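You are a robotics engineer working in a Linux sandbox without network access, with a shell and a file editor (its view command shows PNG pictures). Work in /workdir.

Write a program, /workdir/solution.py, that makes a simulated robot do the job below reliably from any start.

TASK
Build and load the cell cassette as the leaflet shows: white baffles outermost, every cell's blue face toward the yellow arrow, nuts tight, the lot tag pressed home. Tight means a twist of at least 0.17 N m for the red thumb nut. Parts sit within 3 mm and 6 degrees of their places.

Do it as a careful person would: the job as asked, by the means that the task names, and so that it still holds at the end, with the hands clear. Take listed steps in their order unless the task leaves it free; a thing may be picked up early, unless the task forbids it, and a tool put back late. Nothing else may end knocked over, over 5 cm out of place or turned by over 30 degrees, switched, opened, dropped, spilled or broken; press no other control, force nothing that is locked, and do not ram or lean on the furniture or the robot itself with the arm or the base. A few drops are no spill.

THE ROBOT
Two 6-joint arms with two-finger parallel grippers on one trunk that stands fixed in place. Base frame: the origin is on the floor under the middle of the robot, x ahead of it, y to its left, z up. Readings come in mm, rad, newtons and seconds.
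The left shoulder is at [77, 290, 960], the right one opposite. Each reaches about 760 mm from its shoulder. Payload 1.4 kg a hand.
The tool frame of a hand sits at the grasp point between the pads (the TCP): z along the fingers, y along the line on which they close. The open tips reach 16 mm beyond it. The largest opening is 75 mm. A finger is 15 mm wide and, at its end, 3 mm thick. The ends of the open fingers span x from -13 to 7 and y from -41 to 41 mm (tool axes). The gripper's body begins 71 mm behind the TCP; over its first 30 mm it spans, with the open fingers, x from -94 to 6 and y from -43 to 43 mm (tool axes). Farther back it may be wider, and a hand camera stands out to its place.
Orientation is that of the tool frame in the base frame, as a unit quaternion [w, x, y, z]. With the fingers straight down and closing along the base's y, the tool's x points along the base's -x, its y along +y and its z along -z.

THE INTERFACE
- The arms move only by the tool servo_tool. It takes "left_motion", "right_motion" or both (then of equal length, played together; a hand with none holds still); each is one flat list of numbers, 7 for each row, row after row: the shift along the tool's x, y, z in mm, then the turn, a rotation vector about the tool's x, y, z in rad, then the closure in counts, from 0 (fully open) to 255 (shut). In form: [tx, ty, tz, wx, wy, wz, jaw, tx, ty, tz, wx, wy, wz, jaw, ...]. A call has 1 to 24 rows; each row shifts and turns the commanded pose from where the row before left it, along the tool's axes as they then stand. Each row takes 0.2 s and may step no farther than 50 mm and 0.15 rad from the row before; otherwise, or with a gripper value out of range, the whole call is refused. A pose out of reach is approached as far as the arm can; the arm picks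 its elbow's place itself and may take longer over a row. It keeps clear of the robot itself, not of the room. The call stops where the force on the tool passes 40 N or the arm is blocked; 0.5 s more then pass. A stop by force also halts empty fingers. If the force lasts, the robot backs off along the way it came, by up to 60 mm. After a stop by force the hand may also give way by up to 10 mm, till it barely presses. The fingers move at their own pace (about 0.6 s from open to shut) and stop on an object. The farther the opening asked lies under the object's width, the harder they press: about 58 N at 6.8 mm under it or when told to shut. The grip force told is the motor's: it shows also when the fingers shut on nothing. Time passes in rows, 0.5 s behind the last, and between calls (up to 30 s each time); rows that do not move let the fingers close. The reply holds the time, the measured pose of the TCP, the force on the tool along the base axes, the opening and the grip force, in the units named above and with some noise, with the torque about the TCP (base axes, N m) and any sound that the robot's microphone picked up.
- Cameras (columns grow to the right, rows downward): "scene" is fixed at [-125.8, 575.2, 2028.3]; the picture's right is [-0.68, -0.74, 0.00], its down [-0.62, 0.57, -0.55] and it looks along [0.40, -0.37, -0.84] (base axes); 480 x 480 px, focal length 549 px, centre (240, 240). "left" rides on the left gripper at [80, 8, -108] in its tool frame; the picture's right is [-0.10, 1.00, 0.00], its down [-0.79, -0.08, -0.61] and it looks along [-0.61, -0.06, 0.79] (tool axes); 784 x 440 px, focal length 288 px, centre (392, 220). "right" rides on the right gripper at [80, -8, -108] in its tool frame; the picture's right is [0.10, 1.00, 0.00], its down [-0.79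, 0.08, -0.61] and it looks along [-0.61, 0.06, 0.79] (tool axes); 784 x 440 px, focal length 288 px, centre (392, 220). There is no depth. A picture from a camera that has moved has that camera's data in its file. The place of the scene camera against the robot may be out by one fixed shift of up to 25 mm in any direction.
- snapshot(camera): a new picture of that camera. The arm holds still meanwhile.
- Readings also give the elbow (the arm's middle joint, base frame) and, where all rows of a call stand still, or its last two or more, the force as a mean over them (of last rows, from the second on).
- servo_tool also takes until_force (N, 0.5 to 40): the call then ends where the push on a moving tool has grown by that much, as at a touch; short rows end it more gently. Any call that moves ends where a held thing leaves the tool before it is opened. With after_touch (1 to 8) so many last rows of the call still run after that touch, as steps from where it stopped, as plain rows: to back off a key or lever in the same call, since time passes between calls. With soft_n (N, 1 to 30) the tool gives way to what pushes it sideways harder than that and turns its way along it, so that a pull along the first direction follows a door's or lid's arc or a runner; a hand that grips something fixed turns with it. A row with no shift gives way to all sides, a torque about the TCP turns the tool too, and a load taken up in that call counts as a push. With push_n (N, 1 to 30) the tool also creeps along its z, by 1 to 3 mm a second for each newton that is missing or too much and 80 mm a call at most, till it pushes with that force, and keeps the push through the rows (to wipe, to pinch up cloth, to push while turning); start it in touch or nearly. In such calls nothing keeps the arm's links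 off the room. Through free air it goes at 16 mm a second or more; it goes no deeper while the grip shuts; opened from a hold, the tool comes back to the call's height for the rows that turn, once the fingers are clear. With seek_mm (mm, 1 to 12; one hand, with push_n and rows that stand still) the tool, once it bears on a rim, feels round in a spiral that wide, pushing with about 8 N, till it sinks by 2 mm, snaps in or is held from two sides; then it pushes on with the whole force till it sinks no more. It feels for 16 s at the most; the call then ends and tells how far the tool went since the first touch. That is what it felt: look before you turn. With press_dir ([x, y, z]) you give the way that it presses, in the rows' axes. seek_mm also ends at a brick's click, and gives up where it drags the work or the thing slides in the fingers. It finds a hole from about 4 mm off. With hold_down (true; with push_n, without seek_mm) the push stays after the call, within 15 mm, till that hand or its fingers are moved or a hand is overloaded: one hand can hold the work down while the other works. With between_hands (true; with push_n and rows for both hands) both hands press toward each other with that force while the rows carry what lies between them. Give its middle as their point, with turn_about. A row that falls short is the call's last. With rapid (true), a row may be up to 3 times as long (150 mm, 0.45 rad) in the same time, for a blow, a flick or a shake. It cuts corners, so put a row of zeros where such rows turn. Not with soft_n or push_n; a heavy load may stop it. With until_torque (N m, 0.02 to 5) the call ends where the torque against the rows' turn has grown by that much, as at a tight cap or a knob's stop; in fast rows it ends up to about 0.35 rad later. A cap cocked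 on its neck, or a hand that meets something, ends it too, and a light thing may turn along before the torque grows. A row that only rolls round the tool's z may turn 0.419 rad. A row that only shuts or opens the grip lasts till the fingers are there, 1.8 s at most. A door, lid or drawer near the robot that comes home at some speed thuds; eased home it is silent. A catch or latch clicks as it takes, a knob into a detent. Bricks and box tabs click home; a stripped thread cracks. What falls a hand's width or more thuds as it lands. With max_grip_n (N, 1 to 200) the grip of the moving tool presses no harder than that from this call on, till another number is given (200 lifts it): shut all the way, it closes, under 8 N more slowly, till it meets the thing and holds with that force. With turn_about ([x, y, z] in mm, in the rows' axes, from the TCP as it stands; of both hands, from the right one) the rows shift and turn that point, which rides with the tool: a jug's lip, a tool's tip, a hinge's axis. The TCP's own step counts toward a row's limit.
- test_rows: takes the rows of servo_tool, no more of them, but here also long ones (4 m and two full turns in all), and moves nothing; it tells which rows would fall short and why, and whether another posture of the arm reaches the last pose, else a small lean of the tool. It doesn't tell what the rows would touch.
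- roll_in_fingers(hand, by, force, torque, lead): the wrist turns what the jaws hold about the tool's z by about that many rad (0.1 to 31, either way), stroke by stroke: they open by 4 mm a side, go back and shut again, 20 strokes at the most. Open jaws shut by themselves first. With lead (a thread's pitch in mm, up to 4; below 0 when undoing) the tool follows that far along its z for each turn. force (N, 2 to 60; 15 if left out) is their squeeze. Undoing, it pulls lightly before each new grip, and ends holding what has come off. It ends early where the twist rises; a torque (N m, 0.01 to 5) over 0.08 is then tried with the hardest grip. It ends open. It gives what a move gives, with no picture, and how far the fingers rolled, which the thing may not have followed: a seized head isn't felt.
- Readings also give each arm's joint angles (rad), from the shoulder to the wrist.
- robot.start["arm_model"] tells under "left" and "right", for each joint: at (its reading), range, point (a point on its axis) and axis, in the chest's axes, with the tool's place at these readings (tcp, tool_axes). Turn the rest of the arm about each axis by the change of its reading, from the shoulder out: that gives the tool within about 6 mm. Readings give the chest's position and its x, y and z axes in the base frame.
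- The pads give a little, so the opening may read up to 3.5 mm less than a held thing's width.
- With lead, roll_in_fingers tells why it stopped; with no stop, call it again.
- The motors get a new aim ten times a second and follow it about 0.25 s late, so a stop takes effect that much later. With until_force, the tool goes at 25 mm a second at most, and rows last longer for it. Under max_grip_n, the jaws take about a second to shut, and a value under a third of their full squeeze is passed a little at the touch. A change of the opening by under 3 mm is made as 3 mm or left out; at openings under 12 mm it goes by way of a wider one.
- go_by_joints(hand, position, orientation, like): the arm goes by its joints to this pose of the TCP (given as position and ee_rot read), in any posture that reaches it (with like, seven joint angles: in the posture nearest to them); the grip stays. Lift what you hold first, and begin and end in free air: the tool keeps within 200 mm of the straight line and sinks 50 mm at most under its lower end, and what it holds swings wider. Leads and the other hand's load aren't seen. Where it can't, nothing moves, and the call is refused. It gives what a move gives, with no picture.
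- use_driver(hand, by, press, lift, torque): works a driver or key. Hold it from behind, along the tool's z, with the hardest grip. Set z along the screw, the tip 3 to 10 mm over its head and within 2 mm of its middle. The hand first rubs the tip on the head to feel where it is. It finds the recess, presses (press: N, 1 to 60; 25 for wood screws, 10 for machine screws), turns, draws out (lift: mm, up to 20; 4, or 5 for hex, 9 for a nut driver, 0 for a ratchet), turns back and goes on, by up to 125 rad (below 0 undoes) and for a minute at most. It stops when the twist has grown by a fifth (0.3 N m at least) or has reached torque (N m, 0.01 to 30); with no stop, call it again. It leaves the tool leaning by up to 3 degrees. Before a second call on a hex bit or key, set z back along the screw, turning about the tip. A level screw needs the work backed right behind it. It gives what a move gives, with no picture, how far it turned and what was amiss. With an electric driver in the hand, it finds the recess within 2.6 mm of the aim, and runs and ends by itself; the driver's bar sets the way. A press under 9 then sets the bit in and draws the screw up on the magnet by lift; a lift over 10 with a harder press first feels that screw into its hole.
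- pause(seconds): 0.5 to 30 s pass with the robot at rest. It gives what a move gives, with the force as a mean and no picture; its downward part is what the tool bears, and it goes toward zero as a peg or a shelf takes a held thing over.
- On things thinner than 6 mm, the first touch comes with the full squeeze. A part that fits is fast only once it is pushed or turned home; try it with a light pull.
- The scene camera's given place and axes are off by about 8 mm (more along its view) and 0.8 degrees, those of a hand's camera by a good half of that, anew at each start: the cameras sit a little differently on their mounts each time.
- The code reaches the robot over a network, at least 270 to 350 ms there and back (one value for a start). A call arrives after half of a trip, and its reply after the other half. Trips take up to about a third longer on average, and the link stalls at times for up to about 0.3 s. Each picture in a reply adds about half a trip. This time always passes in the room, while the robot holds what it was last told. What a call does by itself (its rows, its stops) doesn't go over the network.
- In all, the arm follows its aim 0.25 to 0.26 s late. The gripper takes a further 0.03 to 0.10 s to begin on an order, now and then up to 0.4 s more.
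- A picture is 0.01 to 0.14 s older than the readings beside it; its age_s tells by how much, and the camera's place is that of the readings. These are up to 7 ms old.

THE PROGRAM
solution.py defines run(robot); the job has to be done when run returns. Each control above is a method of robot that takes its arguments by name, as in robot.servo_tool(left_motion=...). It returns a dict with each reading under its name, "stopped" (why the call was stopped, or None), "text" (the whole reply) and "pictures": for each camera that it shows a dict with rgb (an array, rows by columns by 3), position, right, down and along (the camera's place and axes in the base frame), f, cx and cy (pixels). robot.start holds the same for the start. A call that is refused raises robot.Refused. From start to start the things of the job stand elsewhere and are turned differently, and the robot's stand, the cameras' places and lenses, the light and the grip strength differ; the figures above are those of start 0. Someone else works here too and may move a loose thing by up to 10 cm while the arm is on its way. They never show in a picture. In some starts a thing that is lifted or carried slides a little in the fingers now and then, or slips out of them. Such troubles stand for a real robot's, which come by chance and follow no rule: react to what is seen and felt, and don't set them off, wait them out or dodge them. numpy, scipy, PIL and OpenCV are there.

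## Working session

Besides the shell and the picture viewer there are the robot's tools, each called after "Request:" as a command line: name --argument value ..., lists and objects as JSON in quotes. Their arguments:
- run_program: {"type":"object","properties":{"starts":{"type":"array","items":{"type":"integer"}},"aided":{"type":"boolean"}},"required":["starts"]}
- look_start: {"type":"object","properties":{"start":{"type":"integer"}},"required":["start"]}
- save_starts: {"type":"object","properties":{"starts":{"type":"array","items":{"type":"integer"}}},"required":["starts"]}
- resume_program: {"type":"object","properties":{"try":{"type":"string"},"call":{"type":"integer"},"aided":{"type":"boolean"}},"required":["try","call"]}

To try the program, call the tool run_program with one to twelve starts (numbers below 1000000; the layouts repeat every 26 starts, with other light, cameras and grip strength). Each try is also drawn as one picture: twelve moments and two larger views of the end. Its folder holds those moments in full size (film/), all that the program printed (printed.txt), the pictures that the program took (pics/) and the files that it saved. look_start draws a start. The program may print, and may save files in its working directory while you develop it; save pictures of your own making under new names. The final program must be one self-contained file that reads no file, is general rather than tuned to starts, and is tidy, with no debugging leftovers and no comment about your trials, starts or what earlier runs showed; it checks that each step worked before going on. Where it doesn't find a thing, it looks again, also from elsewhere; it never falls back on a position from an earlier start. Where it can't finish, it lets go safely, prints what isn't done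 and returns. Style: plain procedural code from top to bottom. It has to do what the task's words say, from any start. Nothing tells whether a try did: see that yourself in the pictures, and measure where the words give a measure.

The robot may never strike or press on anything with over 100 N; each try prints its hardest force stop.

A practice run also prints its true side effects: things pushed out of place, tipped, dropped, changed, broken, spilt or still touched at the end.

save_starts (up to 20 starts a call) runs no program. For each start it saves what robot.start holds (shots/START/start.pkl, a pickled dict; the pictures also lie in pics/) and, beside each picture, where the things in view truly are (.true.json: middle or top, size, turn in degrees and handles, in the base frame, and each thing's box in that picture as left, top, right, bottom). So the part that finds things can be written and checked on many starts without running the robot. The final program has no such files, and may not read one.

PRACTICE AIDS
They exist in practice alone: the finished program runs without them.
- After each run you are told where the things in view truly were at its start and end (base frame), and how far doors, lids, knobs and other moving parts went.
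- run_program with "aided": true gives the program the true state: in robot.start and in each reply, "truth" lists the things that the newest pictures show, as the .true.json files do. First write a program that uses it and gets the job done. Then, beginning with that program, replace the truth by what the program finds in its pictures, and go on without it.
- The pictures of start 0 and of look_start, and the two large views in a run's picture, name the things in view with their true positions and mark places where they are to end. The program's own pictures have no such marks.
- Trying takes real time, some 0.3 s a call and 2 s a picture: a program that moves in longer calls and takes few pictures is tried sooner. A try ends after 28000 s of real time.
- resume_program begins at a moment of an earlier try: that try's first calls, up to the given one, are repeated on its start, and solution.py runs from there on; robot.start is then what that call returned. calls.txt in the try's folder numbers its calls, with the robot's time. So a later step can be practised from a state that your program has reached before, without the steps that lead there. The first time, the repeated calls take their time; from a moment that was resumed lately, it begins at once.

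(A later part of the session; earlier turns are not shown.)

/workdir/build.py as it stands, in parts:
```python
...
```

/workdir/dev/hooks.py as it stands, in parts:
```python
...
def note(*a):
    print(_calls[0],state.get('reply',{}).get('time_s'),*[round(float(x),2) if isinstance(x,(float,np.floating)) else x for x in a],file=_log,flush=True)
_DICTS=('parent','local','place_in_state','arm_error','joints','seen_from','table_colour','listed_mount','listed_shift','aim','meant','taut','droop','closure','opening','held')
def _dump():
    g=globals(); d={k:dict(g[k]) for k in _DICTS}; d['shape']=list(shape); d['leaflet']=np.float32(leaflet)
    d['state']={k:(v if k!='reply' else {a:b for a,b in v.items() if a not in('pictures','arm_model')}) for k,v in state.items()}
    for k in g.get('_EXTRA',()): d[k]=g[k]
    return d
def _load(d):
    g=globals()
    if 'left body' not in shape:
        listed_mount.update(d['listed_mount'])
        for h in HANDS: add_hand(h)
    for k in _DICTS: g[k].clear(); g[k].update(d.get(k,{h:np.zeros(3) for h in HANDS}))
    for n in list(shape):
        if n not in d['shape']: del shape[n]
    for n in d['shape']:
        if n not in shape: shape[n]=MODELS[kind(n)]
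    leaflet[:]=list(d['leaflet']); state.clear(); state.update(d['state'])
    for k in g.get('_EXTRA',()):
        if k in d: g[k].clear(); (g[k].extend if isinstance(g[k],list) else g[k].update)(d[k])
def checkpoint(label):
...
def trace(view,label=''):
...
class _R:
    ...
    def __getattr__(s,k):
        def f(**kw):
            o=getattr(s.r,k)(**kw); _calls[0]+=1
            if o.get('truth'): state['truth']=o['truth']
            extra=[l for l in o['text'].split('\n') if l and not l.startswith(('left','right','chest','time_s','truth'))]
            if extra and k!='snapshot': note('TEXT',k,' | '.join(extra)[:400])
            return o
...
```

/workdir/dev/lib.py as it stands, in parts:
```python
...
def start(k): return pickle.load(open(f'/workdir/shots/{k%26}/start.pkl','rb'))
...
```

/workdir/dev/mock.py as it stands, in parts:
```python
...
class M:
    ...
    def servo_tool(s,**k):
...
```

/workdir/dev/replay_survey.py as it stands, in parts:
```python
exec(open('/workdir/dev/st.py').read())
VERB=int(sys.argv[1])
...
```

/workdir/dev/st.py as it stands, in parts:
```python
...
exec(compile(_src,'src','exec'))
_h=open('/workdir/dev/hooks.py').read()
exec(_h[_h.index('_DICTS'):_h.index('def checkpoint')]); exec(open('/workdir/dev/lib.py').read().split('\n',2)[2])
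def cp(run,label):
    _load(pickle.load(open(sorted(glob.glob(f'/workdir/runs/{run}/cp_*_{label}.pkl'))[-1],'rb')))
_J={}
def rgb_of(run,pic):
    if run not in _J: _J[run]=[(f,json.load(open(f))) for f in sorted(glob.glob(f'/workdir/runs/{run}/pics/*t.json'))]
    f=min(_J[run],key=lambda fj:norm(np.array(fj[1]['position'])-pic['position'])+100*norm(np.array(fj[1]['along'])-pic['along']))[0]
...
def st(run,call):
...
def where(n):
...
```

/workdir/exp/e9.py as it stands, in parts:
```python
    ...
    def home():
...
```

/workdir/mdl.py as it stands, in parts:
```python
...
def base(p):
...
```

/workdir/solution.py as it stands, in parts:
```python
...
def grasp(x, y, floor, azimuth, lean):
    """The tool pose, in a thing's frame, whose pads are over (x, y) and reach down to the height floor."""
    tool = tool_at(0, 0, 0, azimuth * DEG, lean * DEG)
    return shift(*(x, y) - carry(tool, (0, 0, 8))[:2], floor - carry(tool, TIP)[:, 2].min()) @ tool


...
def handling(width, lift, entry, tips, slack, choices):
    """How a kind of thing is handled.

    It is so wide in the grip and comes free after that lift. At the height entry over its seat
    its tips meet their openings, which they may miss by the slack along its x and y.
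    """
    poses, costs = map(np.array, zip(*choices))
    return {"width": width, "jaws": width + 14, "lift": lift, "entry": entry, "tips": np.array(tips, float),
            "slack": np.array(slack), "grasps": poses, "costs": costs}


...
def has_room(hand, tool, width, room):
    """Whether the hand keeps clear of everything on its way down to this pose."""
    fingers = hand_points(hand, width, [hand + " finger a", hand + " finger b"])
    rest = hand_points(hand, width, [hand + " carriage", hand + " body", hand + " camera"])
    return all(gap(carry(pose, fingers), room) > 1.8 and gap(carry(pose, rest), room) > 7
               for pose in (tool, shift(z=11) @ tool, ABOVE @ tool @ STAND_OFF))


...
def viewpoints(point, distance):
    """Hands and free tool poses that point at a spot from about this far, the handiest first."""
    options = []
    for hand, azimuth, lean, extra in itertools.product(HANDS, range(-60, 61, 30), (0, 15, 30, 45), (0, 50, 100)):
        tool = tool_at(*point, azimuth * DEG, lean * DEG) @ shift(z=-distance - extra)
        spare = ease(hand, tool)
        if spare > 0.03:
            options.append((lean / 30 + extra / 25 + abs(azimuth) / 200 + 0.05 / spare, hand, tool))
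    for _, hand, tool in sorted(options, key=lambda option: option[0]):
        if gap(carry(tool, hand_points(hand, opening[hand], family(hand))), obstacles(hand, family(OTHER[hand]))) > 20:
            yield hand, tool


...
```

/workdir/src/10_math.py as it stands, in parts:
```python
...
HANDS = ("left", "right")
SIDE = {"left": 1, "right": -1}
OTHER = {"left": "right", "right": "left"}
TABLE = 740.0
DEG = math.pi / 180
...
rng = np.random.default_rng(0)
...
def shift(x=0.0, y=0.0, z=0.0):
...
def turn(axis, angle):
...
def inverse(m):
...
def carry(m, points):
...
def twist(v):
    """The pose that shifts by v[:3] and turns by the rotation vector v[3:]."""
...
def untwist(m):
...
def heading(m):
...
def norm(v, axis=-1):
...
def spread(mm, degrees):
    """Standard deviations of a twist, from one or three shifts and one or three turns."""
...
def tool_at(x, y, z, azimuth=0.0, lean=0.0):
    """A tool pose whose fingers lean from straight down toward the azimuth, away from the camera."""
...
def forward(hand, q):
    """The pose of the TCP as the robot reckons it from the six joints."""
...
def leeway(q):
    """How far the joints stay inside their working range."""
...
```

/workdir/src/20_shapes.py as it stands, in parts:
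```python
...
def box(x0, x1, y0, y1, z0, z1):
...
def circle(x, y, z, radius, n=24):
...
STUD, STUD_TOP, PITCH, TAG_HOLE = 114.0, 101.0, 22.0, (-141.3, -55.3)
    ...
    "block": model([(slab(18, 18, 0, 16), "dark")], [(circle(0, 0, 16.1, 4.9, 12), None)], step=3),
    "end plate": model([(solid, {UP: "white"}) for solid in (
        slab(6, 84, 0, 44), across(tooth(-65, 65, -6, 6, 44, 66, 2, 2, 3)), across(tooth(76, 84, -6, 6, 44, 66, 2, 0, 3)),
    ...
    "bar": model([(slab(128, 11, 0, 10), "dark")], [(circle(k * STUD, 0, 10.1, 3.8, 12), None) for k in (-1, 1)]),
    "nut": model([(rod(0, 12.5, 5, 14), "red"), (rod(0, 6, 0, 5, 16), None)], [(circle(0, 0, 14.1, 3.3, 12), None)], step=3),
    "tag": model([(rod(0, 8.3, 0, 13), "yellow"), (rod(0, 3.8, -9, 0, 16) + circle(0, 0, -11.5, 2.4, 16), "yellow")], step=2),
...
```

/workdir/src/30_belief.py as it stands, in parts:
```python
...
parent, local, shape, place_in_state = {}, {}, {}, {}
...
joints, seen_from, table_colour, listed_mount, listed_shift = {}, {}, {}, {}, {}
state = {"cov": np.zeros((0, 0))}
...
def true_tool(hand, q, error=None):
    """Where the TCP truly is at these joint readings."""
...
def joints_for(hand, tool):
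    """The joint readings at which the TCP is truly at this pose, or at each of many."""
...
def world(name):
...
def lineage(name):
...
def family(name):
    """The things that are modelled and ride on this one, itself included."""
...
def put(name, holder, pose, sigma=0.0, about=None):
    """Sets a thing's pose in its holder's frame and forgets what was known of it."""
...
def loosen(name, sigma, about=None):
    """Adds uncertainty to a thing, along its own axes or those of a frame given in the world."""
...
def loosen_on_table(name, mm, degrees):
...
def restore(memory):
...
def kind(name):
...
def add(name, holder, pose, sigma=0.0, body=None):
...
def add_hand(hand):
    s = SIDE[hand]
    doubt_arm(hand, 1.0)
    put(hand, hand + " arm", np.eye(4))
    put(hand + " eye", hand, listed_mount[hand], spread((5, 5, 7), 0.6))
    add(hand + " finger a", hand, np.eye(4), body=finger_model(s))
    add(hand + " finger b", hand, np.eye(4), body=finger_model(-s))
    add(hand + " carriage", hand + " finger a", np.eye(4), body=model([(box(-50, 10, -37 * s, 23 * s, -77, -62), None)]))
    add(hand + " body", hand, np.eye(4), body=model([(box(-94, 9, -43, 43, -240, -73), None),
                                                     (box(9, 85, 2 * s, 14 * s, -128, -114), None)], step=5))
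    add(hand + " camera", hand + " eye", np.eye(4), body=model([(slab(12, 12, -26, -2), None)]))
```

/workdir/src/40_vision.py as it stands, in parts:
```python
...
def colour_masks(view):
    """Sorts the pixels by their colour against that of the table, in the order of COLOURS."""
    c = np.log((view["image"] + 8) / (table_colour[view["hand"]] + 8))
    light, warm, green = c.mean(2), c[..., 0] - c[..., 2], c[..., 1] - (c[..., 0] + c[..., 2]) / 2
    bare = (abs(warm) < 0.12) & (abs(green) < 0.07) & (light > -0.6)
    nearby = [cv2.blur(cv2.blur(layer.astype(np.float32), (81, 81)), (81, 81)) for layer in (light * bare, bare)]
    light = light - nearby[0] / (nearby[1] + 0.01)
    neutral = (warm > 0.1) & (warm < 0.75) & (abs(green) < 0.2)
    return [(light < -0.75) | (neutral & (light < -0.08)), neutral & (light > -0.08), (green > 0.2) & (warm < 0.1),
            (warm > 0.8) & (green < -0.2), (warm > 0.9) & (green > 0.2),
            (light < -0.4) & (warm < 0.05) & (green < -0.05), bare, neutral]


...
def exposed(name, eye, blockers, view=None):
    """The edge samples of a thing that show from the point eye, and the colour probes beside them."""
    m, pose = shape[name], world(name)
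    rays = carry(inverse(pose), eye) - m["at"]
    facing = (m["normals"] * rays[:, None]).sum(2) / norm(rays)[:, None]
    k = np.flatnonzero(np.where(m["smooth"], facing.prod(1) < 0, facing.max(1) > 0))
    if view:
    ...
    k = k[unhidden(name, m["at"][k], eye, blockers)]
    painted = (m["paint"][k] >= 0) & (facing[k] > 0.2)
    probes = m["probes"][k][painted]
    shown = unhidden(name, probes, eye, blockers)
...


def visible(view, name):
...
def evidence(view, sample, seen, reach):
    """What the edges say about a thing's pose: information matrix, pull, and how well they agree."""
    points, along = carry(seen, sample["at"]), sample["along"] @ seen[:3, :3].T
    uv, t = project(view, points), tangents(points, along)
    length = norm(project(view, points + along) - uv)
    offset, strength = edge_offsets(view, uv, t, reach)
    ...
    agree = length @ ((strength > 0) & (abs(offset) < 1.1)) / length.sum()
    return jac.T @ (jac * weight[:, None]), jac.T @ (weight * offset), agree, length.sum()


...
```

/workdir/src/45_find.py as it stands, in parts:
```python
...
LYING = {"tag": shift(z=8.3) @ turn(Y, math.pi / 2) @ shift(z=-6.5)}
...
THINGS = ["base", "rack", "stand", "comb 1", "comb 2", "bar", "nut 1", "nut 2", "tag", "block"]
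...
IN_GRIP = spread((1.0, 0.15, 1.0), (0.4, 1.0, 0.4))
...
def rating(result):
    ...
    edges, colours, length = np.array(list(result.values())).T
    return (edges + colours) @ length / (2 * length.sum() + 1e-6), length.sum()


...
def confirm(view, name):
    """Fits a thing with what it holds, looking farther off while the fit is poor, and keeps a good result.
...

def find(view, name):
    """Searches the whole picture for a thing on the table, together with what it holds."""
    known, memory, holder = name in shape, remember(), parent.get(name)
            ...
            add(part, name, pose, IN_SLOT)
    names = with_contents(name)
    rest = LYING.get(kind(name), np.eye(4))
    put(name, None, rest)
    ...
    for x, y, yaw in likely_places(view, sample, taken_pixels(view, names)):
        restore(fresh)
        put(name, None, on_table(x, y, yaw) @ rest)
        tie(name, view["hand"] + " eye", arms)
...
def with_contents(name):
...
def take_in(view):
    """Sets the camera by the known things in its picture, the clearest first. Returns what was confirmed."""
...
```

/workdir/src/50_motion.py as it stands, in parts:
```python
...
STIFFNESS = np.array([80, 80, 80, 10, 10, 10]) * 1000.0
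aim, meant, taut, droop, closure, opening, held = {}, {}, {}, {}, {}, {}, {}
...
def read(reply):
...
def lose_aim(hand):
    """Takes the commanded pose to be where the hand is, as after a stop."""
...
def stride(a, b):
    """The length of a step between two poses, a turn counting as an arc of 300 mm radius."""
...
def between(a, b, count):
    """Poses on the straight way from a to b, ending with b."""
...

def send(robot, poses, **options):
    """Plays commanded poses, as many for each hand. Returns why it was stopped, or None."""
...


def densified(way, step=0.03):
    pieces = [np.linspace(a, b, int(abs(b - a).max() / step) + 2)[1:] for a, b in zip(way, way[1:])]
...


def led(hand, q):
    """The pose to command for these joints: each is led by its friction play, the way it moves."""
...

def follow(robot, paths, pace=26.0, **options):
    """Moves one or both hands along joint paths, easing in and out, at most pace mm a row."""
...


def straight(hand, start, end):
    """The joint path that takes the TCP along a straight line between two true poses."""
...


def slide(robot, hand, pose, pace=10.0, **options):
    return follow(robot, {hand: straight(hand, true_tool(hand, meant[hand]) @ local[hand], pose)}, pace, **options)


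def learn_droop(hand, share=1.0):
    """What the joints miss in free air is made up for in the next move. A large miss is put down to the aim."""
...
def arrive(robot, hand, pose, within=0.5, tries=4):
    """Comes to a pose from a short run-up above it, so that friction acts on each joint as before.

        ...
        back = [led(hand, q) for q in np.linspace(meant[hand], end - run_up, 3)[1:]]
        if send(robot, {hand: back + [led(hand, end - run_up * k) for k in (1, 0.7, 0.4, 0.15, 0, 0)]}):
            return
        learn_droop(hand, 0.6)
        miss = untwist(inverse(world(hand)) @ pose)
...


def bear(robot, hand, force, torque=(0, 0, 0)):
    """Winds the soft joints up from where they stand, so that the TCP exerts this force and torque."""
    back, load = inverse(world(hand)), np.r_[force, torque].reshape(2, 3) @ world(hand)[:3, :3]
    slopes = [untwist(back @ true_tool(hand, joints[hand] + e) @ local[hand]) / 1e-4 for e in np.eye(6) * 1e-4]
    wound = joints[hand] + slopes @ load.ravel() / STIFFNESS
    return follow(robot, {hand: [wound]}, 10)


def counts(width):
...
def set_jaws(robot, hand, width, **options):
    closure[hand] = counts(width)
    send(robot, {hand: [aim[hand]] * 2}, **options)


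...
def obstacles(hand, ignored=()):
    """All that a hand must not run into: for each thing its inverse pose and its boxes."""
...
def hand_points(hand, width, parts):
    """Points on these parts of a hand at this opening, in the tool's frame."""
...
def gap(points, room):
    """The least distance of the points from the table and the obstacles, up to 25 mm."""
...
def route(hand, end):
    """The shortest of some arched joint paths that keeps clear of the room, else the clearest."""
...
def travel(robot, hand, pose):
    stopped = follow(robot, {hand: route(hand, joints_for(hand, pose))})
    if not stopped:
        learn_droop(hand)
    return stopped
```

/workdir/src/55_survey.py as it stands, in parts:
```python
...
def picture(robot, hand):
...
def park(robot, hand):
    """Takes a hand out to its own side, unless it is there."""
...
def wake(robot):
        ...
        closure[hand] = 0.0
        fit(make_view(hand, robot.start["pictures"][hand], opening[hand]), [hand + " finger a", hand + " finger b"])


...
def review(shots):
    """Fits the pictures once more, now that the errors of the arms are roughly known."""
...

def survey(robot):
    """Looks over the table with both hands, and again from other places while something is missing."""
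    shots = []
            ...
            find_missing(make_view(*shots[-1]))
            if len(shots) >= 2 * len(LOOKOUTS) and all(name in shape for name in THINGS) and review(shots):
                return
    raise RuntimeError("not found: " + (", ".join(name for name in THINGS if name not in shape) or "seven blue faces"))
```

View /workdir/v/a.png

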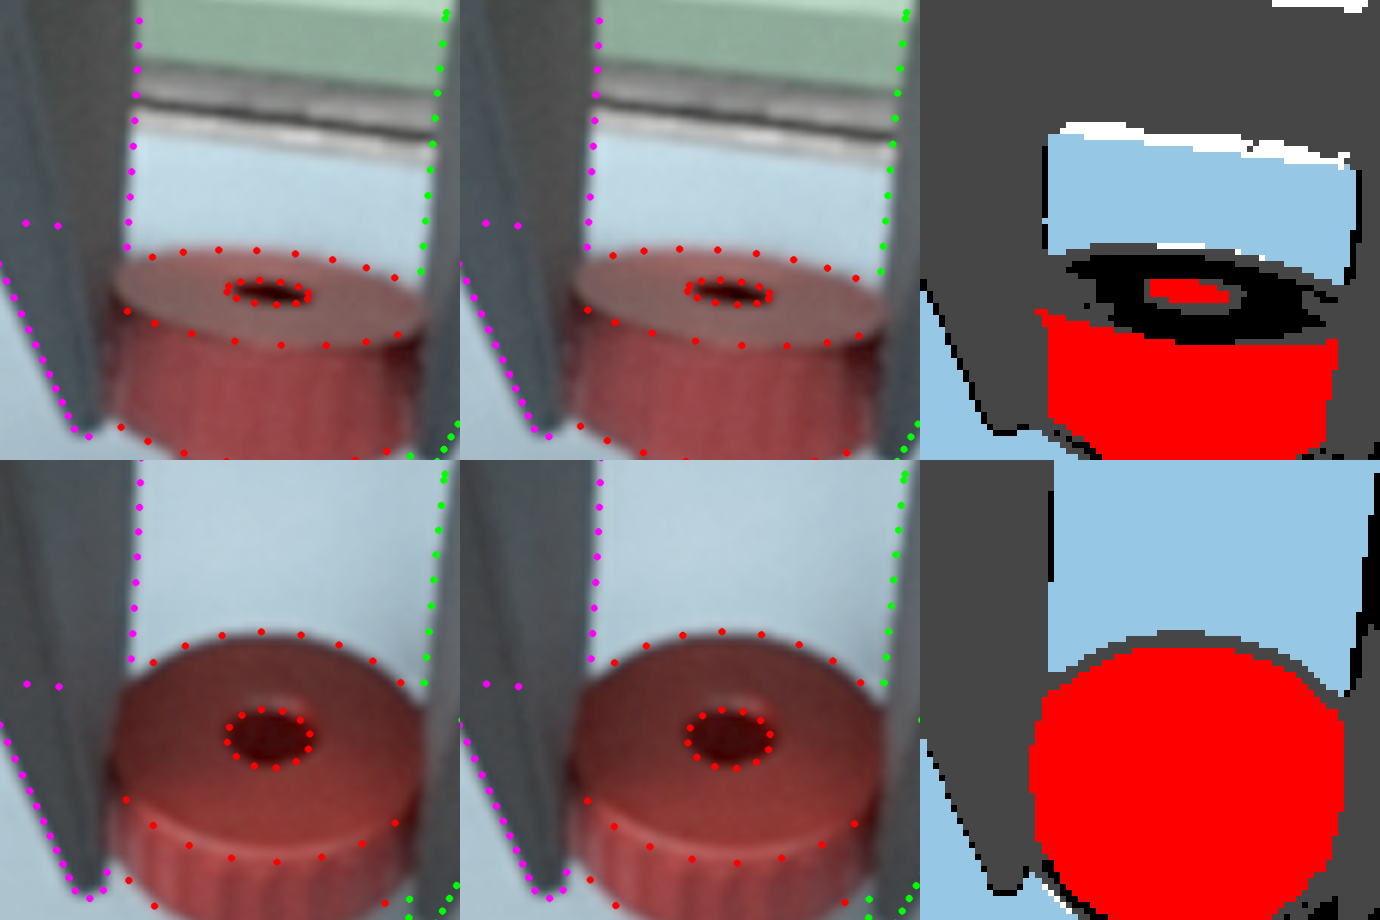

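```bash
cd /workdir
python - <<'E'
def sub(f,*pairs):
    s=open(f).read()
    for a,b in zip(pairs[::2],pairs[1::2]):
        assert a in s,(f,a); s=s.replace(a,b)
    open(f,'w').write(s)
sub('src/20_shapes.py','circle(0, 0, 14.1, 3.3, 12)','circle(0, 0, 14.1, 3.1, 12)')
sub('src/40_vision.py','(facing[k] > 0.2)','(facing[k] > 0.33)','(warm > 0.8) & (green < -0.2)','(warm > 0.65) & (green < -0.17)',
'''    """What the edges say about a thing's pose: information matrix, pull, and how well they agree."""''',
'''    """What the edges say about a thing's pose: information matrix, pull, and how well they agree.

    Blur lets a thing look a little larger or smaller, so its size tells its distance only roughly.
    """''',
'''    return jac.T @ (jac * weight[:, None]), jac.T @ (weight * offset), agree, length.sum()
''','''    swell = (n * (uv - uv.mean(0))).sum(1) / (norm(uv - uv.mean(0)).mean() + 1)
    info, pull, shared = jac.T @ (jac * weight[:, None]), jac.T @ (weight * offset), jac.T @ (weight * swell)
    gain = shared / (weight @ swell ** 2 + 1 / 0.3 ** 2)
    return info - np.outer(gain, shared), pull - gain * (weight * swell @ offset), agree, length.sum()
''')
sub('src/45_find.py','(edges + colours) @ length / (2 * length.sum() + 1e-6)','(0.6 * edges + 0.4 * colours) @ length / (length.sum() + 1e-6)',
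'def find(view, name):\n    """Searches the whole picture for a thing on the table, together with what it holds."""',
'def find(view, name, within=np.inf):\n    """Searches the picture for a thing on the table, with what it holds, this far from where it was."""',
'    names = with_contents(name)\n    rest =','    names, before = with_contents(name), world(name)[:2, 3]\n    rest =',
'''        restore(fresh)
        put(name, None, on_table''','''        if norm(before - (x, y)) > within:
            continue
        restore(fresh)
        put(name, None, on_table''')
sub('src/50_motion.py','''def bear(robot, hand, force, torque=(0, 0, 0)):
    """Winds the soft joints up from where they stand, so that the TCP exerts this force and torque."""
    back, load = inverse(world(hand)), np.r_[force, torque].reshape(2, 3) @ world(hand)[:3, :3]
    slopes = [untwist(back @ true_tool(hand, joints[hand] + e) @ local[hand]) / 1e-4 for e in np.eye(6) * 1e-4]
    wound = joints[hand] + slopes @ load.ravel() / STIFFNESS
    return follow(robot, {hand: [wound]}, 10)
''','''def wind_up(hand, force, torque):
    """By how much the soft joints must be led for the TCP to exert this force and torque (N mm)."""
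    tool = true_tool(hand, joints[hand])
    slopes = [untwist(inverse(tool) @ true_tool(hand, joints[hand] + e)) / 1e-4 for e in np.eye(6) * 1e-4]
    return slopes @ (np.array([force, torque]) @ tool[:3, :3]).ravel() / STIFFNESS


def bear(robot, hand, force=(0, 0, 0), torque=(0, 0, 0)):
    """Lets the hand exert a force and torque where it stands; with neither, it goes slack."""
    follow(robot, hand, [joints[hand] + wind_up(hand, force, torque)], 10)
    rest(robot, hand)
''')
s=open('src/50_motion.py').read()
a=s.index('def send('); b=s.index('def densified(')
s=s[:a]+'''def send(robot, hand, poses, **options):
    """Plays commanded poses. Raises LookupError if the hand meets something or loses what it holds."""
    rows = []
    for goal in poses:
        for pose in between(aim[hand], goal, int(stride(aim[hand], goal) / 44) + 1):
            rows += untwist(inverse(aim[hand]) @ pose).tolist() + [closure[hand]]
            aim[hand] = pose
    for first in range(0, len(rows), 24 * 7):
        read(robot.servo_tool(**{hand + "_motion": rows[first:first + 24 * 7]}, **options))
        if state["reply"]["stopped"]:
            lose_aim(hand)
            raise LookupError(state["reply"]["stopped"])


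def rest(robot, hand):
    send(robot, hand, [aim[hand]])


'''+s[b:]
a=s.index('def follow('); b=s.index('def straight(')
s=s[:a]+'''def follow(robot, hand, path, pace=26.0):
    """Moves a hand along a joint path, easing in and out, at most pace mm a row."""
    way = densified(np.array([meant[hand], *path]))
    tools = [forward(hand, q) for q in way]
    length = np.cumsum([0] + [stride(a, b) + 1e-9 for a, b in zip(tools, tools[1:])])
    progress = np.cumsum([0.4] + [1] * math.ceil(length[-1] / pace) + [0.4])
    rows = [np.interp(progress / progress[-1] * length[-1], length, column) for column in way.T]
    send(robot, hand, [led(hand, q) for q in np.transpose(rows)])


'''+s[b:]
open('src/50_motion.py','w').write(s)
sub('src/50_motion.py','''def slide(robot, hand, pose, pace=10.0, **options):
    return follow(robot, {hand: straight(hand, true_tool(hand, meant[hand]) @ local[hand], pose)}, pace, **options)''',
'''def slide(robot, hand, pose, pace=10.0):
    follow(robot, hand, straight(hand, true_tool(hand, meant[hand]) @ local[hand], pose), pace)''',
'''        if send(robot, {hand: back + [led(hand, end - run_up * k) for k in (1, 0.7, 0.4, 0.15, 0, 0)]}):
            return
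''','''        send(robot, hand, back + [led(hand, end - run_up * k) for k in (1, 0.7, 0.4, 0.15, 0, 0)])
''','send(robot, {hand: [aim[hand]] * 2}, **options)','send(robot, hand, [aim[hand]] * 2, **options)',
'''    stopped = follow(robot, {hand: route(hand, joints_for(hand, pose))})
    if not stopped:
        learn_droop(hand)
    return stopped''','''    follow(robot, hand, route(hand, joints_for(hand, pose)))
    learn_droop(hand)''')
sub('src/55_survey.py','''and review(shots):
                return''','''and review(shots):
                corners = np.concatenate([footprint(name, world(name)) for name in THINGS])
                state["table"] = corners.min(0), corners.max(0)
                return''',
'''def survey(robot):
    """Looks over the table with both hands, and again from other places while something is missing."""''',
'''def footprint(name, pose):
    """The four corners of the patch of table that a thing covers, with all it holds, at one or many poses."""
    back = LYING.get(kind(name), np.eye(4)) @ inverse(world(name))
    points = np.concatenate([carry(back @ world(part), box(*np.ravel([shape[part]["low"], shape[part]["high"]], "F")))
                             for part in family(name)])
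    (x0, y0, _), (x1, y1, _) = points.min(0), points.max(0)
    corners = np.array([(x0, y0, 0, 1), (x1, y0, 0, 1), (x1, y1, 0, 1), (x0, y1, 0, 1)])
    return np.swapaxes(pose @ inverse(LYING.get(kind(name), np.eye(4))) @ corners.T, -1, -2)[..., :2]


def survey(robot):
    """Looks over the table with both hands, and again from other places while something is missing.

    The patch that the things span is noted as safe table.
    """''')
E
cat > src/60_plan.py <<'E'


# ---------------------------------------------------------------- choosing grasps and places

TIP = np.array([(8.2, 0, 12.7), (-3, 0, 14.9), (-16.8, 0, -0.5)])
LEANS = (-30, -20, -10, 0, 10, 20, 30, 38, 45, 50)
ABOVE, STAND_OFF = shift(z=22), shift(z=-30)
SMALL = ["comb 1", "comb 2", "bar", "nut 1", "nut 2", "tag"]
mounted = {}


def grasp(x, y, floor, azimuth, lean):
    """The tool pose, in a thing's frame, whose pads are over (x, y) and reach down to the height floor."""
    tool = tool_at(0, 0, 0, azimuth * DEG, lean * DEG)
    return shift(*(x, y) - carry(tool, (0, 0, 8))[:2], floor - carry(tool, TIP)[:, 2].min()) @ tool


def grasps(spots, floor, azimuths, leans=LEANS):
    return [(grasp(x, y, floor, azimuth, lean), math.hypot(x, y) / 40 + (lean / 30) ** 2)
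            for (x, y), azimuth, lean in itertools.product(spots, azimuths, leans)]


def tag_grasps():
    """Grasps of the lying tag's head that leave its stem free; the steep ones let the hand stand it up."""
    found = []
    for azimuth, lean in itertools.product((0, 180), (-41, -38, -20, 0, 20, 35, 44, 47, 50)):
        tool = grasp(0, 0, 2.5, azimuth, lean)
        found.append((inverse(LYING["tag"]) @ shift(-6.5 - carry(tool, TIP)[:, 0].min()) @ tool, (lean / 30) ** 2))
    return found


def handling(width, lift, choices, entry=0.0, depth=0.0, tips=((0, 0, 0),), slack=(0.6, 0.6)):
    """How a kind of thing is handled.

    It is so wide in the grip and comes free after that lift. At the height entry over its seat its
    tips meet their openings, which they may miss by the slack along its x and y; it sinks freely
    to the height depth.
    """
    poses, costs = map(np.array, zip(*choices))
    return {"width": width, "jaws": width + 14, "lift": lift, "grasps": poses, "costs": costs, "entry": entry,
            "depth": depth, "tips": np.array(tips, float), "slack": np.array(slack)}


ALONG_PLATE, AT_STUDS = [(0, y) for y in range(-45, 46, 15)], [(-STUD, 0, 0), (STUD, 0, 0)]
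PLATE_HANDLING = handling(4, 26, grasps(ALONG_PLATE, 49, (90, -90)), 58, 0, [(0, -64, 0), (0, 64, 0)], (2.0, 0.8))
HANDLING = {
    "cell": PLATE_HANDLING,
    "baffle": PLATE_HANDLING,
    "end plate": handling(12, 22, grasps(ALONG_PLATE, 47, (90, -90)), 91),
    "comb": handling(18, 22, grasps([(x, 0) for x in range(-77, 78, 22)], 3, (0, 180)), 22, 0, AT_STUDS, (1.0, 1.6)),
    "bar": handling(22, 22, grasps([(x, 0) for x in range(-80, 81, 20)], 2.5, (0, 180)), 25, 0, AT_STUDS, (0.8, 0.8)),
    "nut": handling(25, 22, grasps([(0, 0)], 3, range(0, 360, 15)), 15, 5.8),
    "tag": handling(16.6, 22, tag_grasps(), 11.1, 8.6, [(0, 0, -11.5)]),
}
TAG_PRESS = handling(16.6, 0, [(pose, abs(math.acos(-pose[2, 2]) - 0.2) * 8)
                               for pose, _ in grasps([(0, 0)], 4, range(0, 360, 15), (0, 11, 20, 28, 36))])


def seats(name):
    """The places on the base that are still open to a part, each with the turns that it may take there."""
    ends = {"tag": [shift(*TAG_HOLE, 17.2)], "bar": [shift(z=76)],
            "end plate": [shift(k * STUD, 0, 10) for k in (-1, 1)],
            "nut": [shift(k * STUD, 0, 86) for k in (-1, 1)],
            "comb": [turn(Z, a) @ shift(0, -66.5, 54) for a in (0, math.pi)],
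            "baffle": [shift(k * PITCH, 0, 10) for k in (-4, 4)],
            "cell": [shift(k * PITCH, 0, 10) for k in range(-3, 4)]}[kind(name)]
    turns = {"tag": 24, "nut": 12, "comb": 1, "cell": 1}.get(kind(name), 2)
    taken = [seat[:3, 3] for other, seat in mounted.items() if kind(other) == kind(name)]
    return np.array([[pose @ turn(Z, 2 * math.pi * k / turns) for k in range(turns)] for pose in ends
                     if all(norm(pose[:3, 3] - at) > 10 for at in taken)])


def ease(hand, tools, rise=0.0):
    """The leeway of the joints at many tool poses, and this far above them."""
    return np.min([leeway(joints_for(hand, shift(z=z) @ tools)) for z in {0, rise}], 0)


def strain(spare):
    return 0.25 / (0.04 + np.clip(spare, 0, 0.4))


def room_for(hand, *ignored):
    """The obstacles that stay when the other hand has made way."""
    return obstacles(hand, family(OTHER[hand]) + list(ignored))


def has_room(hand, tool, width, room):
    """Whether the hand keeps clear of everything on its way down to this pose."""
    fingers = hand_points(hand, width, [hand + " finger a", hand + " finger b"])
    others = hand_points(hand, width, [hand + " carriage", hand + " body", hand + " camera"])
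    return all(gap(carry(pose, fingers), room) > 1.8 and gap(carry(pose, others), room) > 7
               for pose in (tool, shift(z=11) @ tool, ABOVE @ tool @ STAND_OFF))


def open_grasps(name, how):
    """For each hand and each grasp of a thing where it is: the joints' leeway, or -1 without room."""
    tools, spare = world(name) @ how["grasps"], {}
    for hand in HANDS:
        room = room_for(hand)
        spare[hand] = np.array([s if s > 0.02 and has_room(hand, tool, how["jaws"], room) else -1
                                for s, tool in zip(ease(hand, tools, how["lift"]), tools)])
    return spare


def plan(name, how, start, goals, rise):
    """The best way to take a thing, by the grasps open at the start, to one of many poses from that far above.

    Returns its cost, the hand, the grasp and the goal's index, or None.
    """
    options = []
    for hand in HANDS:
        usable = np.flatnonzero(start[hand] > 0.02)
        spare = np.minimum(start[hand][usable], ease(hand, goals[:, None] @ how["grasps"][usable], rise))
        cost = how["costs"][usable] + strain(spare)
        options += [(cost[i, j], hand, usable[j], i) for i, j in np.argwhere(spare > 0.02)]
    rooms = {hand: room_for(hand, *family(name)) for hand in HANDS}
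    for cost, hand, j, i in sorted(options)[:400]:
        if has_room(hand, goals[i] @ how["grasps"][j], how["jaws"], rooms[hand]):
            return cost, hand, how["grasps"][j], i
    return None


def plan_mounting(name, start, places):
    how = HANDLING[kind(name)]
    return plan(name, how, start, world("base") @ shift(z=how["depth"]) @ places, how["entry"] + 6 - how["depth"])


def stroke_holds(hand, nut, lean):
    """Grasps all round a nut in clockwise order, five degrees apart, centred on the way from the shoulder."""
    facing = np.arctan2(nut[..., 1, 3] - 300 * SIDE[hand], nut[..., 0, 3] - 60) - np.arctan2(nut[..., 1, 0], nut[..., 0, 0])
    return level_poses(0, 0, facing[..., None] + np.arange(100, -101, -5) * DEG, 0) @ grasp(0, 0, 3, 0, lean)


def best_stroke(nut):
    """The hand and its grasps, in clockwise order, that turn a nut at this pose the farthest."""
    best = -np.inf, None, None
    for hand, lean in itertools.product(HANDS, (0, 10, 20, 30, 38)):
        holds, room = stroke_holds(hand, nut, lean), room_for(hand, "nut 1", "nut 2")
        free = np.array([spare > 0.06 and has_room(hand, nut @ hold, HANDLING["nut"]["jaws"], room)
                         for spare, hold in zip(ease(hand, nut @ holds, 15), holds)])
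        for run in np.split(np.arange(len(free)), np.flatnonzero(~free)):
            run = run[free[run]]
            run = run[max(0, len(run) - 29) // 2:][:29]
            if len(run) > 12 and len(run) - lean / 2 > best[0]:
                best = len(run) - lean / 2, hand, holds[run]
    return best[1:]


def viewpoints(point, distance):
    """Hands and free tool poses that point at a spot from about this far, the handiest first."""
    options = []
    for hand, azimuth, lean, extra in itertools.product(HANDS, range(-60, 61, 30), (0, 15, 30, 45), (0, 50, 100)):
        tool = tool_at(*point, azimuth * DEG, lean * DEG) @ shift(z=-distance - extra)
        spare = ease(hand, tool)
        if spare > 0.03:
            options.append((lean / 30 + extra / 25 + abs(azimuth) / 200 + 0.05 / spare, hand, tool))
    for _, hand, tool in sorted(options, key=lambda option: option[0]):
        if gap(carry(tool, hand_points(hand, opening[hand], family(hand))), room_for(hand)) > 20:
            yield hand, tool


def level_poses(x, y, yaw, z=TABLE):
    """Many poses that stand level."""
    x, y, yaw = np.broadcast_arrays(x, y, yaw)
    poses = np.zeros(x.shape + (4, 4)) + shift(z=z)
    poses[..., 0, 3], poses[..., 1, 3] = x, y
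    poses[..., 0, 0] = poses[..., 1, 1] = np.cos(yaw)
    poses[..., 1, 0], poses[..., 0, 1] = np.sin(yaw), -np.sin(yaw)
    return poses


def apart(a, b):
    """The gap between rectangles given by their corners; below zero where they overlap."""
    a, b = np.broadcast_arrays(a, b)
    axes = np.concatenate([np.diff(a[..., :3, :], axis=-2), np.diff(b[..., :3, :], axis=-2)], -2)
    axes = np.swapaxes(axes / norm(axes)[..., None], -1, -2)
    a, b = a @ axes, b @ axes
    return np.maximum(a.min(-2) - b.max(-2), b.min(-2) - a.max(-2)).max(-1)


def lying_about(but):
    return [name for name in shape if parent[name] is None and name != but]


def on_safe_table(patches):
    low, high = state["table"]
    return ((patches > low) & (patches < high)).all((-1, -2))


def free_spots(name, avoid=()):
    """Poses in which a thing could lie on the table clear of all others and of these patches, with that gap."""
    low, high = state["table"]
    poses = level_poses(*rng.uniform((*low, -math.pi), (min(high[0], 600), high[1], math.pi), (30000, 3)).T)
    poses = poses @ LYING.get(kind(name), np.eye(4))
    poses = poses[on_safe_table(footprint(name, poses))]
    patches, clear = footprint(name, poses), np.full(len(poses), 50.0)
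    for patch in [footprint(other, world(other)) for other in lying_about(name)] + list(avoid):
        clear = np.minimum(clear, apart(patches, patch))
    keep = np.flatnonzero(clear > 16)[:900]
    return poses[keep], clear[keep]


def plan_stopover(name, start, places, avoid=()):
    """A way to a spot on the table from which a part can be taken anew to one of these places on the base."""
    how = HANDLING[kind(name)]
    spots, clear = free_spots(name, avoid)
    there = {hand: ease(hand, spots[:, None] @ how["grasps"], how["lift"]) for hand in HANDS}
    goals = world("base") @ shift(z=how["depth"]) @ places
    end = {hand: ease(hand, goals[:, None] @ how["grasps"], how["entry"] + 6 - how["depth"]).max(0) for hand in HANDS}
    cost = 20 / clear
    for leg, missing in ((start, np.inf), (end, 12 if len(avoid) else np.inf)):
        spare = np.array([np.minimum(leg[hand], there[hand]) for hand in HANDS])
        cost = cost + np.where(spare > 0.03, how["costs"] + strain(spare), missing).min((0, 2))
    for k in np.argsort(cost)[:min(40, np.isfinite(cost).sum())]:
        way = plan(name, how, start, spots[[k]], how["lift"])
        if way:
            holder, pose = parent[name], local[name]
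            parent[name], local[name] = None, spots[k]
            onward = len(avoid) or plan_mounting(name, open_grasps(name, how), places)
            parent[name], local[name] = holder, pose
            if onward:
                return way[1], way[2], spots[k]
    return None
E
cat > src/70_skills.py <<'E'


# ---------------------------------------------------------------- taking and placing

SEARCH = (0, 0, -0.8, 0.8, -0.4, -1.5, 1.5, 0.4, 0, -2.2, 2.2, -1.1, 1.1, 0)
astray = set()


def root(name):
    return lineage(name)[-1]


def look(robot, hand, *parts):
    """Takes a picture and brings all that shows in it up to date, these parts with special care.

    A thing that is not where it was is sought nearby. Returns for each thing whether it was seen.
    """
    view = picture(robot, hand)
    seen = {}
    for holder, name in held.items():
        loosen(name, spread((0.1, 0.1, 0.5), 0.05), shift(*world(holder)[:3, 3]))
        loosen(name, spread(0, (0, 0.5, 0)), world(holder) @ shift(z=6))
        seen[name] = confirm(view, name)
    for name in lying_about(None):
        loosen_on_table(name, 0.6, 0.3)
    seen.update(take_in(view))
    for name in lying_about(None):
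        if seen[name] is False and (name in astray or name in map(root, parts) or in_plain_view(view, name)):
            seen[name] = find(view, name, np.inf if name in astray else 130)
            note("SOUGHT", name, seen[name])
        if seen[name]:
            astray.discard(name)
    seen.update({name: confirm(view, name) for name in parts if name not in seen})
    trace(view, "look")
    return seen


def in_plain_view(view, name):
    eye = world(view["hand"] + " eye")[:3, 3]
    whole = len(exposed(name, eye, [name])["at"])
    return len(visible(view, name)["at"]) > 0.6 * whole and norm(eye - world(name)[:3, 3]) < 330


def inspect(robot, name, distance=60, tries=3):
    """Looks at a thing from up to so many different sides. Returns whether it was seen."""
    middle, used = carry(world(name), (shape[name]["low"] + shape[name]["high"]) / 2), []
    for hand, tool in viewpoints(middle, distance + shape[name]["high"][2] / 2):
        if len(used) < tries and all(stride(tool, other) > 200 for other in used):
            used.append(tool)
            park(robot, OTHER[hand])
            travel(robot, hand, tool)
            if look(robot, hand, name)[name]:
                return True
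    return False


def offset(name, pose):
    """The twist from a pose to where a thing is, in the pose's axes."""
    return untwist(inverse(pose) @ world(name))


def back_off(robot, hand):
    tool = world(hand)
    follow(robot, hand, straight(hand, tool, ABOVE @ tool) + straight(hand, ABOVE @ tool, ABOVE @ tool @ STAND_OFF), 14)


def grip(robot, hand, name, hold, how):
    """Shuts the hand on a thing. Raises LookupError if it has moved or the opening comes out wrong."""
    planned = world(name) @ hold

    def aim_anew():
        if look(robot, hand, name)[name] is False:
            astray.add(name)
        if name in astray or stride(planned, world(name) @ hold) > 40:
            raise LookupError(name + " is not where it was")
        return world(name) @ hold

    park(robot, OTHER[hand])
    closure[hand] = counts(how["jaws"])
    travel(robot, hand, ABOVE @ planned @ STAND_OFF)
    tool = aim_anew()
    slide(robot, hand, shift(z=8) @ ABOVE @ tool)
    arrive(robot, hand, ABOVE @ tool, 1.2, 2)
    slide(robot, hand, aim_anew(), 7)
    rest(robot, hand)
    note("at grasp", name, offset(hand, world(name) @ hold) * (1, 1, 1, 57, 57, 57))
    if norm(offset(hand, world(name) @ hold)[:3]) < 6:
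        set_jaws(robot, hand, 0, max_grip_n=200)
        note("shut", opening[hand])
    if not -2.5 < opening[hand] - how["width"] < 2:
        set_jaws(robot, hand, how["jaws"])
        back_off(robot, hand)
        raise LookupError("no grip on " + name)


def pick(robot, hand, name, hold):
    how = HANDLING[kind(name)]
    grip(robot, hand, name, hold, how)
    slip = untwist(inverse(world(hand)) @ world(name) @ hold) * (1, 0, 1, 0, 1, 0)
    put(name, hand, twist(slip) @ inverse(hold), IN_GRIP, world(hand))
    held[hand] = name
    slide(robot, hand, shift(z=how["lift"]) @ world(hand), 7)
    check_hold(robot, hand)
    note("in hand", untwist(local[name] @ hold) * (1, 1, 1, 57, 57, 57))


def is_empty(hand):
    return opening[hand] < 0.5 * HANDLING[kind(held[hand])]["width"]


def check_hold(robot, hand):
    if is_empty(hand):
        raise LookupError(held[hand] + " has slipped out")
    if not look(robot, hand)[held[hand]]:
        note("POOR HOLD", held[hand])


def release(robot, hand, holder, pose):
    """Opens the hand on a thing that should now have this pose in that holder. Returns whether it is seen."""
    name = held.pop(hand)
    bear(robot, hand)
    set_jaws(robot, hand, HANDLING[kind(name)]["jaws"])
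    put(name, holder, pose, spread(1.0, 0.7) * (holder is not None))
    if holder is None:
        loosen_on_table(name, 4, 4)
    back_off(robot, hand)
    return look(robot, hand, name)[name] or inspect(robot, name)


def set_down(robot, hand, spot):
    name = held[hand]
    travel(robot, hand, ABOVE @ spot @ inverse(local[name]))
    check_hold(robot, hand)
    arrive(robot, hand, shift(z=10) @ spot @ inverse(local[name]), 1.5, 2)
    slide(robot, hand, shift(z=-3) @ spot @ inverse(local[name]), 4)
    rest(robot, hand)
    if not release(robot, hand, None, spot):
        astray.add(name)


def misses(name, seat):
    """How far each tip of a thing is from its place in a seat on the base, in the seat's axes."""
    tips = HANDLING[kind(name)]["tips"]
    return carry(inverse(world("base") @ seat) @ world(name), tips) - tips


def height(name, seat):
    return misses(name, seat)[:, 2].max()


def over(name, seat, z):
    """The tool pose that holds a thing this high over its seat."""
    return world("base") @ shift(z=z) @ seat @ inverse(local[name])


def dip(robot, hand, name, seat, nearer):
    """Lines the held thing up over its seat and lets it touch down lightly. Returns whether it has entered.

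    The camera is least sure along its line of sight, so the aim can be shifted along that.
    """
    how = HANDLING[kind(name)]
    sight = carry(inverse(world("base") @ seat), world(hand + " eye")[:3, 3])[:2]
    goal = seat @ shift(*nearer * sight / max(norm(sight), 40))
    for _ in range(3):
        arrive(robot, hand, over(name, goal, how["entry"] + 3.5), 0.8 * how["slack"].min(), 3)
        check_hold(robot, hand)
        note("hover", name, nearer, misses(name, goal).ravel())
        if norm(misses(name, goal)[:, :2] / how["slack"]).max() < 1.1:
            break
    if norm(misses(name, goal)[:, :2] / how["slack"]).max() > 3:
        return False
    slide(robot, hand, over(name, goal, max(how["entry"] - 8, how["depth"] - 3)), 3)
    rest(robot, hand)
    check_hold(robot, hand)
    note("dip", name, misses(name, seat).ravel(), state["reply"][hand + "_ft_force"])
    sunk = how["entry"] - height(name, seat)
    return sunk > min(3.0, (how["entry"] - how["depth"]) / 4) and norm(misses(name, seat)[:, :2]).max() < 3.5


def lower(robot, hand, name, seat):
    """Lets the held thing down into its seat step by step, and jiggles it under a light push where it catches."""
    depth, caught = HANDLING[kind(name)]["depth"], 0
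    while caught < 5:
        goal = max(height(name, seat) - 11, depth - 4)
        slide(robot, hand, over(name, seat, goal), 5)
        if goal < depth or height(name, seat) > goal + 6:
            rest(robot, hand)
            check_hold(robot, hand)
            note("down", name, misses(name, seat).ravel(), state["reply"][hand + "_ft_force"])
            if height(name, seat) < depth + 2.2:
                return True
            if height(name, seat) > goal + 5:
                caught += 1
                t, level = np.linspace(0, 2 * math.pi, 60), height(name, seat) - 4
                sway = np.c_[np.sin(2 * t), np.sin(3 * t), np.sin(5 * t) / 200] * (2 + caught)
                poses = [over(name, seat @ shift(x, y) @ turn(Z, yaw), level) for x, y, yaw in sway]
                follow(robot, hand, joints_for(hand, np.array(poses)), 5)
                note("jiggled", name, misses(name, seat).ravel())
    return False


def push_in(robot, hand, name, seat):
    """Pushes the held tag into its fit far enough for it to stand."""
    for forces in ((8, 16), (16, 22), (20, 26)):
        for force in forces + (3,):
            bear(robot, hand, (0, 0, -force))
        loosen(name, IN_GRIP, world(hand))
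        loosen(hand, spread(1.5, 0.3))
        check_hold(robot, hand)
        note("pushed", forces, misses(name, seat).ravel())
        if norm(misses(name, seat)[0, :2]) > 3:
            return False
        if height(name, seat) < 6:
            return True
    return height(name, seat) < HANDLING["tag"]["depth"] + 0.8


def insert(robot, hand, name, seat):
    """Puts the held part into its seat. Returns whether it went in; if not, it is still held."""
    how = HANDLING[kind(name)]
    travel(robot, hand, over(name, seat, how["entry"] + 14))
    check_hold(robot, hand)
    for nearer in SEARCH:
        if dip(robot, hand, name, seat, nearer) and (push_in if name == "tag" else lower)(robot, hand, name, seat):
            return True
        slide(robot, hand, shift(z=how["entry"] + 8 - height(name, seat)) @ world(hand))
    return False


def in_seat(name, seat):
    miss, upright = misses(name, seat), (inverse(seat) @ local[name])[2, 2] > math.cos(5 * DEG)
    note("IN SEAT", name, miss.ravel(), upright)
    return parent[name] == "base" and upright and abs(miss[:, :2]).max() < 2.3 \
        and -2.5 < height(name, seat) < HANDLING[kind(name)]["depth"] + 2.5


def press_home(robot):
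    """Takes the standing tag from above and presses it down until it is seen to be home."""
    for force in (30, 35, 36):
        way = plan("tag", TAG_PRESS, open_grasps("tag", TAG_PRESS), world("tag")[None], 0)
        if way is None:
            return False
        hand = way[1]
        grip(robot, hand, "tag", way[2], TAG_PRESS)
        for share in (0.4, 0.75, 1, 1, 0.4, 0):
            bear(robot, hand, (0, 0, -force * share))
            note("press", force * share, offset(hand, world("tag") @ way[2])[:3], state["reply"][hand + "_ft_force"])
        set_jaws(robot, hand, TAG_PRESS["jaws"])
        put("tag", "base", shift(z=1) @ mounted["tag"], spread((0.25, 0.25, 3), 0.5))
        back_off(robot, hand)
        seen = look(robot, hand, "tag")["tag"] or inspect(robot, "tag")
        note("PRESSED", seen, misses("tag", mounted["tag"]))
        if seen and height("tag", mounted["tag"]) < 0.9:
            return True
    return False


def wrench(robot, hand):
    """Twists the gripped nut with a set torque for as long as it yields slowly. Returns whether it has stopped."""
    turned = []
    for _ in range(20):
        before = world(hand)
        bear(robot, hand, torque=(0, 0, -400))
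        turned.append(heading(before @ inverse(world(hand))))
        note("wrench", turned[-1] * 1000, state["reply"][hand + "_moment"], state["reply"][hand + "_ft_force"])
        if len(turned) > 2 and not 0.008 < sum(turned[-2:]) < 0.05:
            break
    twisting = state["reply"][hand + "_moment"][2]
    bear(robot, hand)
    return sum(turned[-2:]) <= 0.008 and twisting > 0.24


def tighten(robot, name, hand, holds):
    """Runs a nut down in strokes with a grip so light that it slips at the end, then twists it tight."""
    seat, jaws = mounted[name], HANDLING["nut"]["jaws"]

    def tools(z):
        return world("base") @ shift(z=height(name, seat) + z) @ seat @ holds

    park(robot, OTHER[hand])
    closure[hand] = counts(jaws)
    travel(robot, hand, ABOVE @ tools(0)[0])
    look(robot, hand, name)
    slide(robot, hand, tools(0)[0], 7)
    for _ in range(1800 // len(holds)):
        loosen(name, spread((0.05, 0.05, 0.5), 0.05))
        if look(robot, hand, name)["base"] is False or stride(world(hand), tools(0)[0]) > 25:
            break
        if norm(offset(hand, tools(0)[0])[:3]) > 1.5:
            arrive(robot, hand, tools(0)[0], 1.5, 2)
        if height(name, seat) < 0.9:
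            set_jaws(robot, hand, 0, max_grip_n=45)
            tight = opening[hand] > 21 and wrench(robot, hand)
            set_jaws(robot, hand, jaws)
            if tight:
                back_off(robot, hand)
                return True
        set_jaws(robot, hand, 0, max_grip_n=9)
        follow(robot, hand, joints_for(hand, tools(-2)), 40)
        note("stroke", height(name, seat), opening[hand], offset(hand, tools(0)[-1])[:3], state["reply"][hand + "_moment"][2])
        set_jaws(robot, hand, jaws)
        follow(robot, hand, joints_for(hand, tools(0)[::-1]), 40)
        learn_droop(hand, 0.5)
    back_off(robot, hand)
    return False
E
python - <<'E'
s=open('/workdir/dev/hooks.py').read()
s=s.replace("_DICTS=(","_EXTRA=('mounted','astray','done','home')\n_DICTS=(")
s=s.replace("for k in g.get('_EXTRA',()): d[k]=g[k]","for k in _EXTRA: d[k]=g[k]").replace("if k in d: g[k].clear(); (g[k].extend if isinstance(g[k],list) else g[k].update)(d[k])","g[k].clear(); (g[k].extend if isinstance(g[k],list) else g[k].update)(d.get(k,()))")
s=s.replace("if l and not l.startswith(('left','right','chest','time_s','truth'))","if l and not l.startswith(('left','right','chest','time_s','truth','stops so far'))")
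open('/workdir/dev/hooks.py','w').write(s)
s=open('/workdir/dev/st.py').read()
s=s.replace("_h.index('_DICTS')","_h.index('_EXTRA')")
s=s.replace("[-1],'rb')))\n","""[-1],'rb')))
    if 'table' not in state:
        c=np.concatenate([footprint(n,world(n)) for n in THINGS]); state['table']=c.min(0),c.max(0)
""",1)
open('/workdir/dev/st.py','w').write(s)
E
```

```text
(no output)
```

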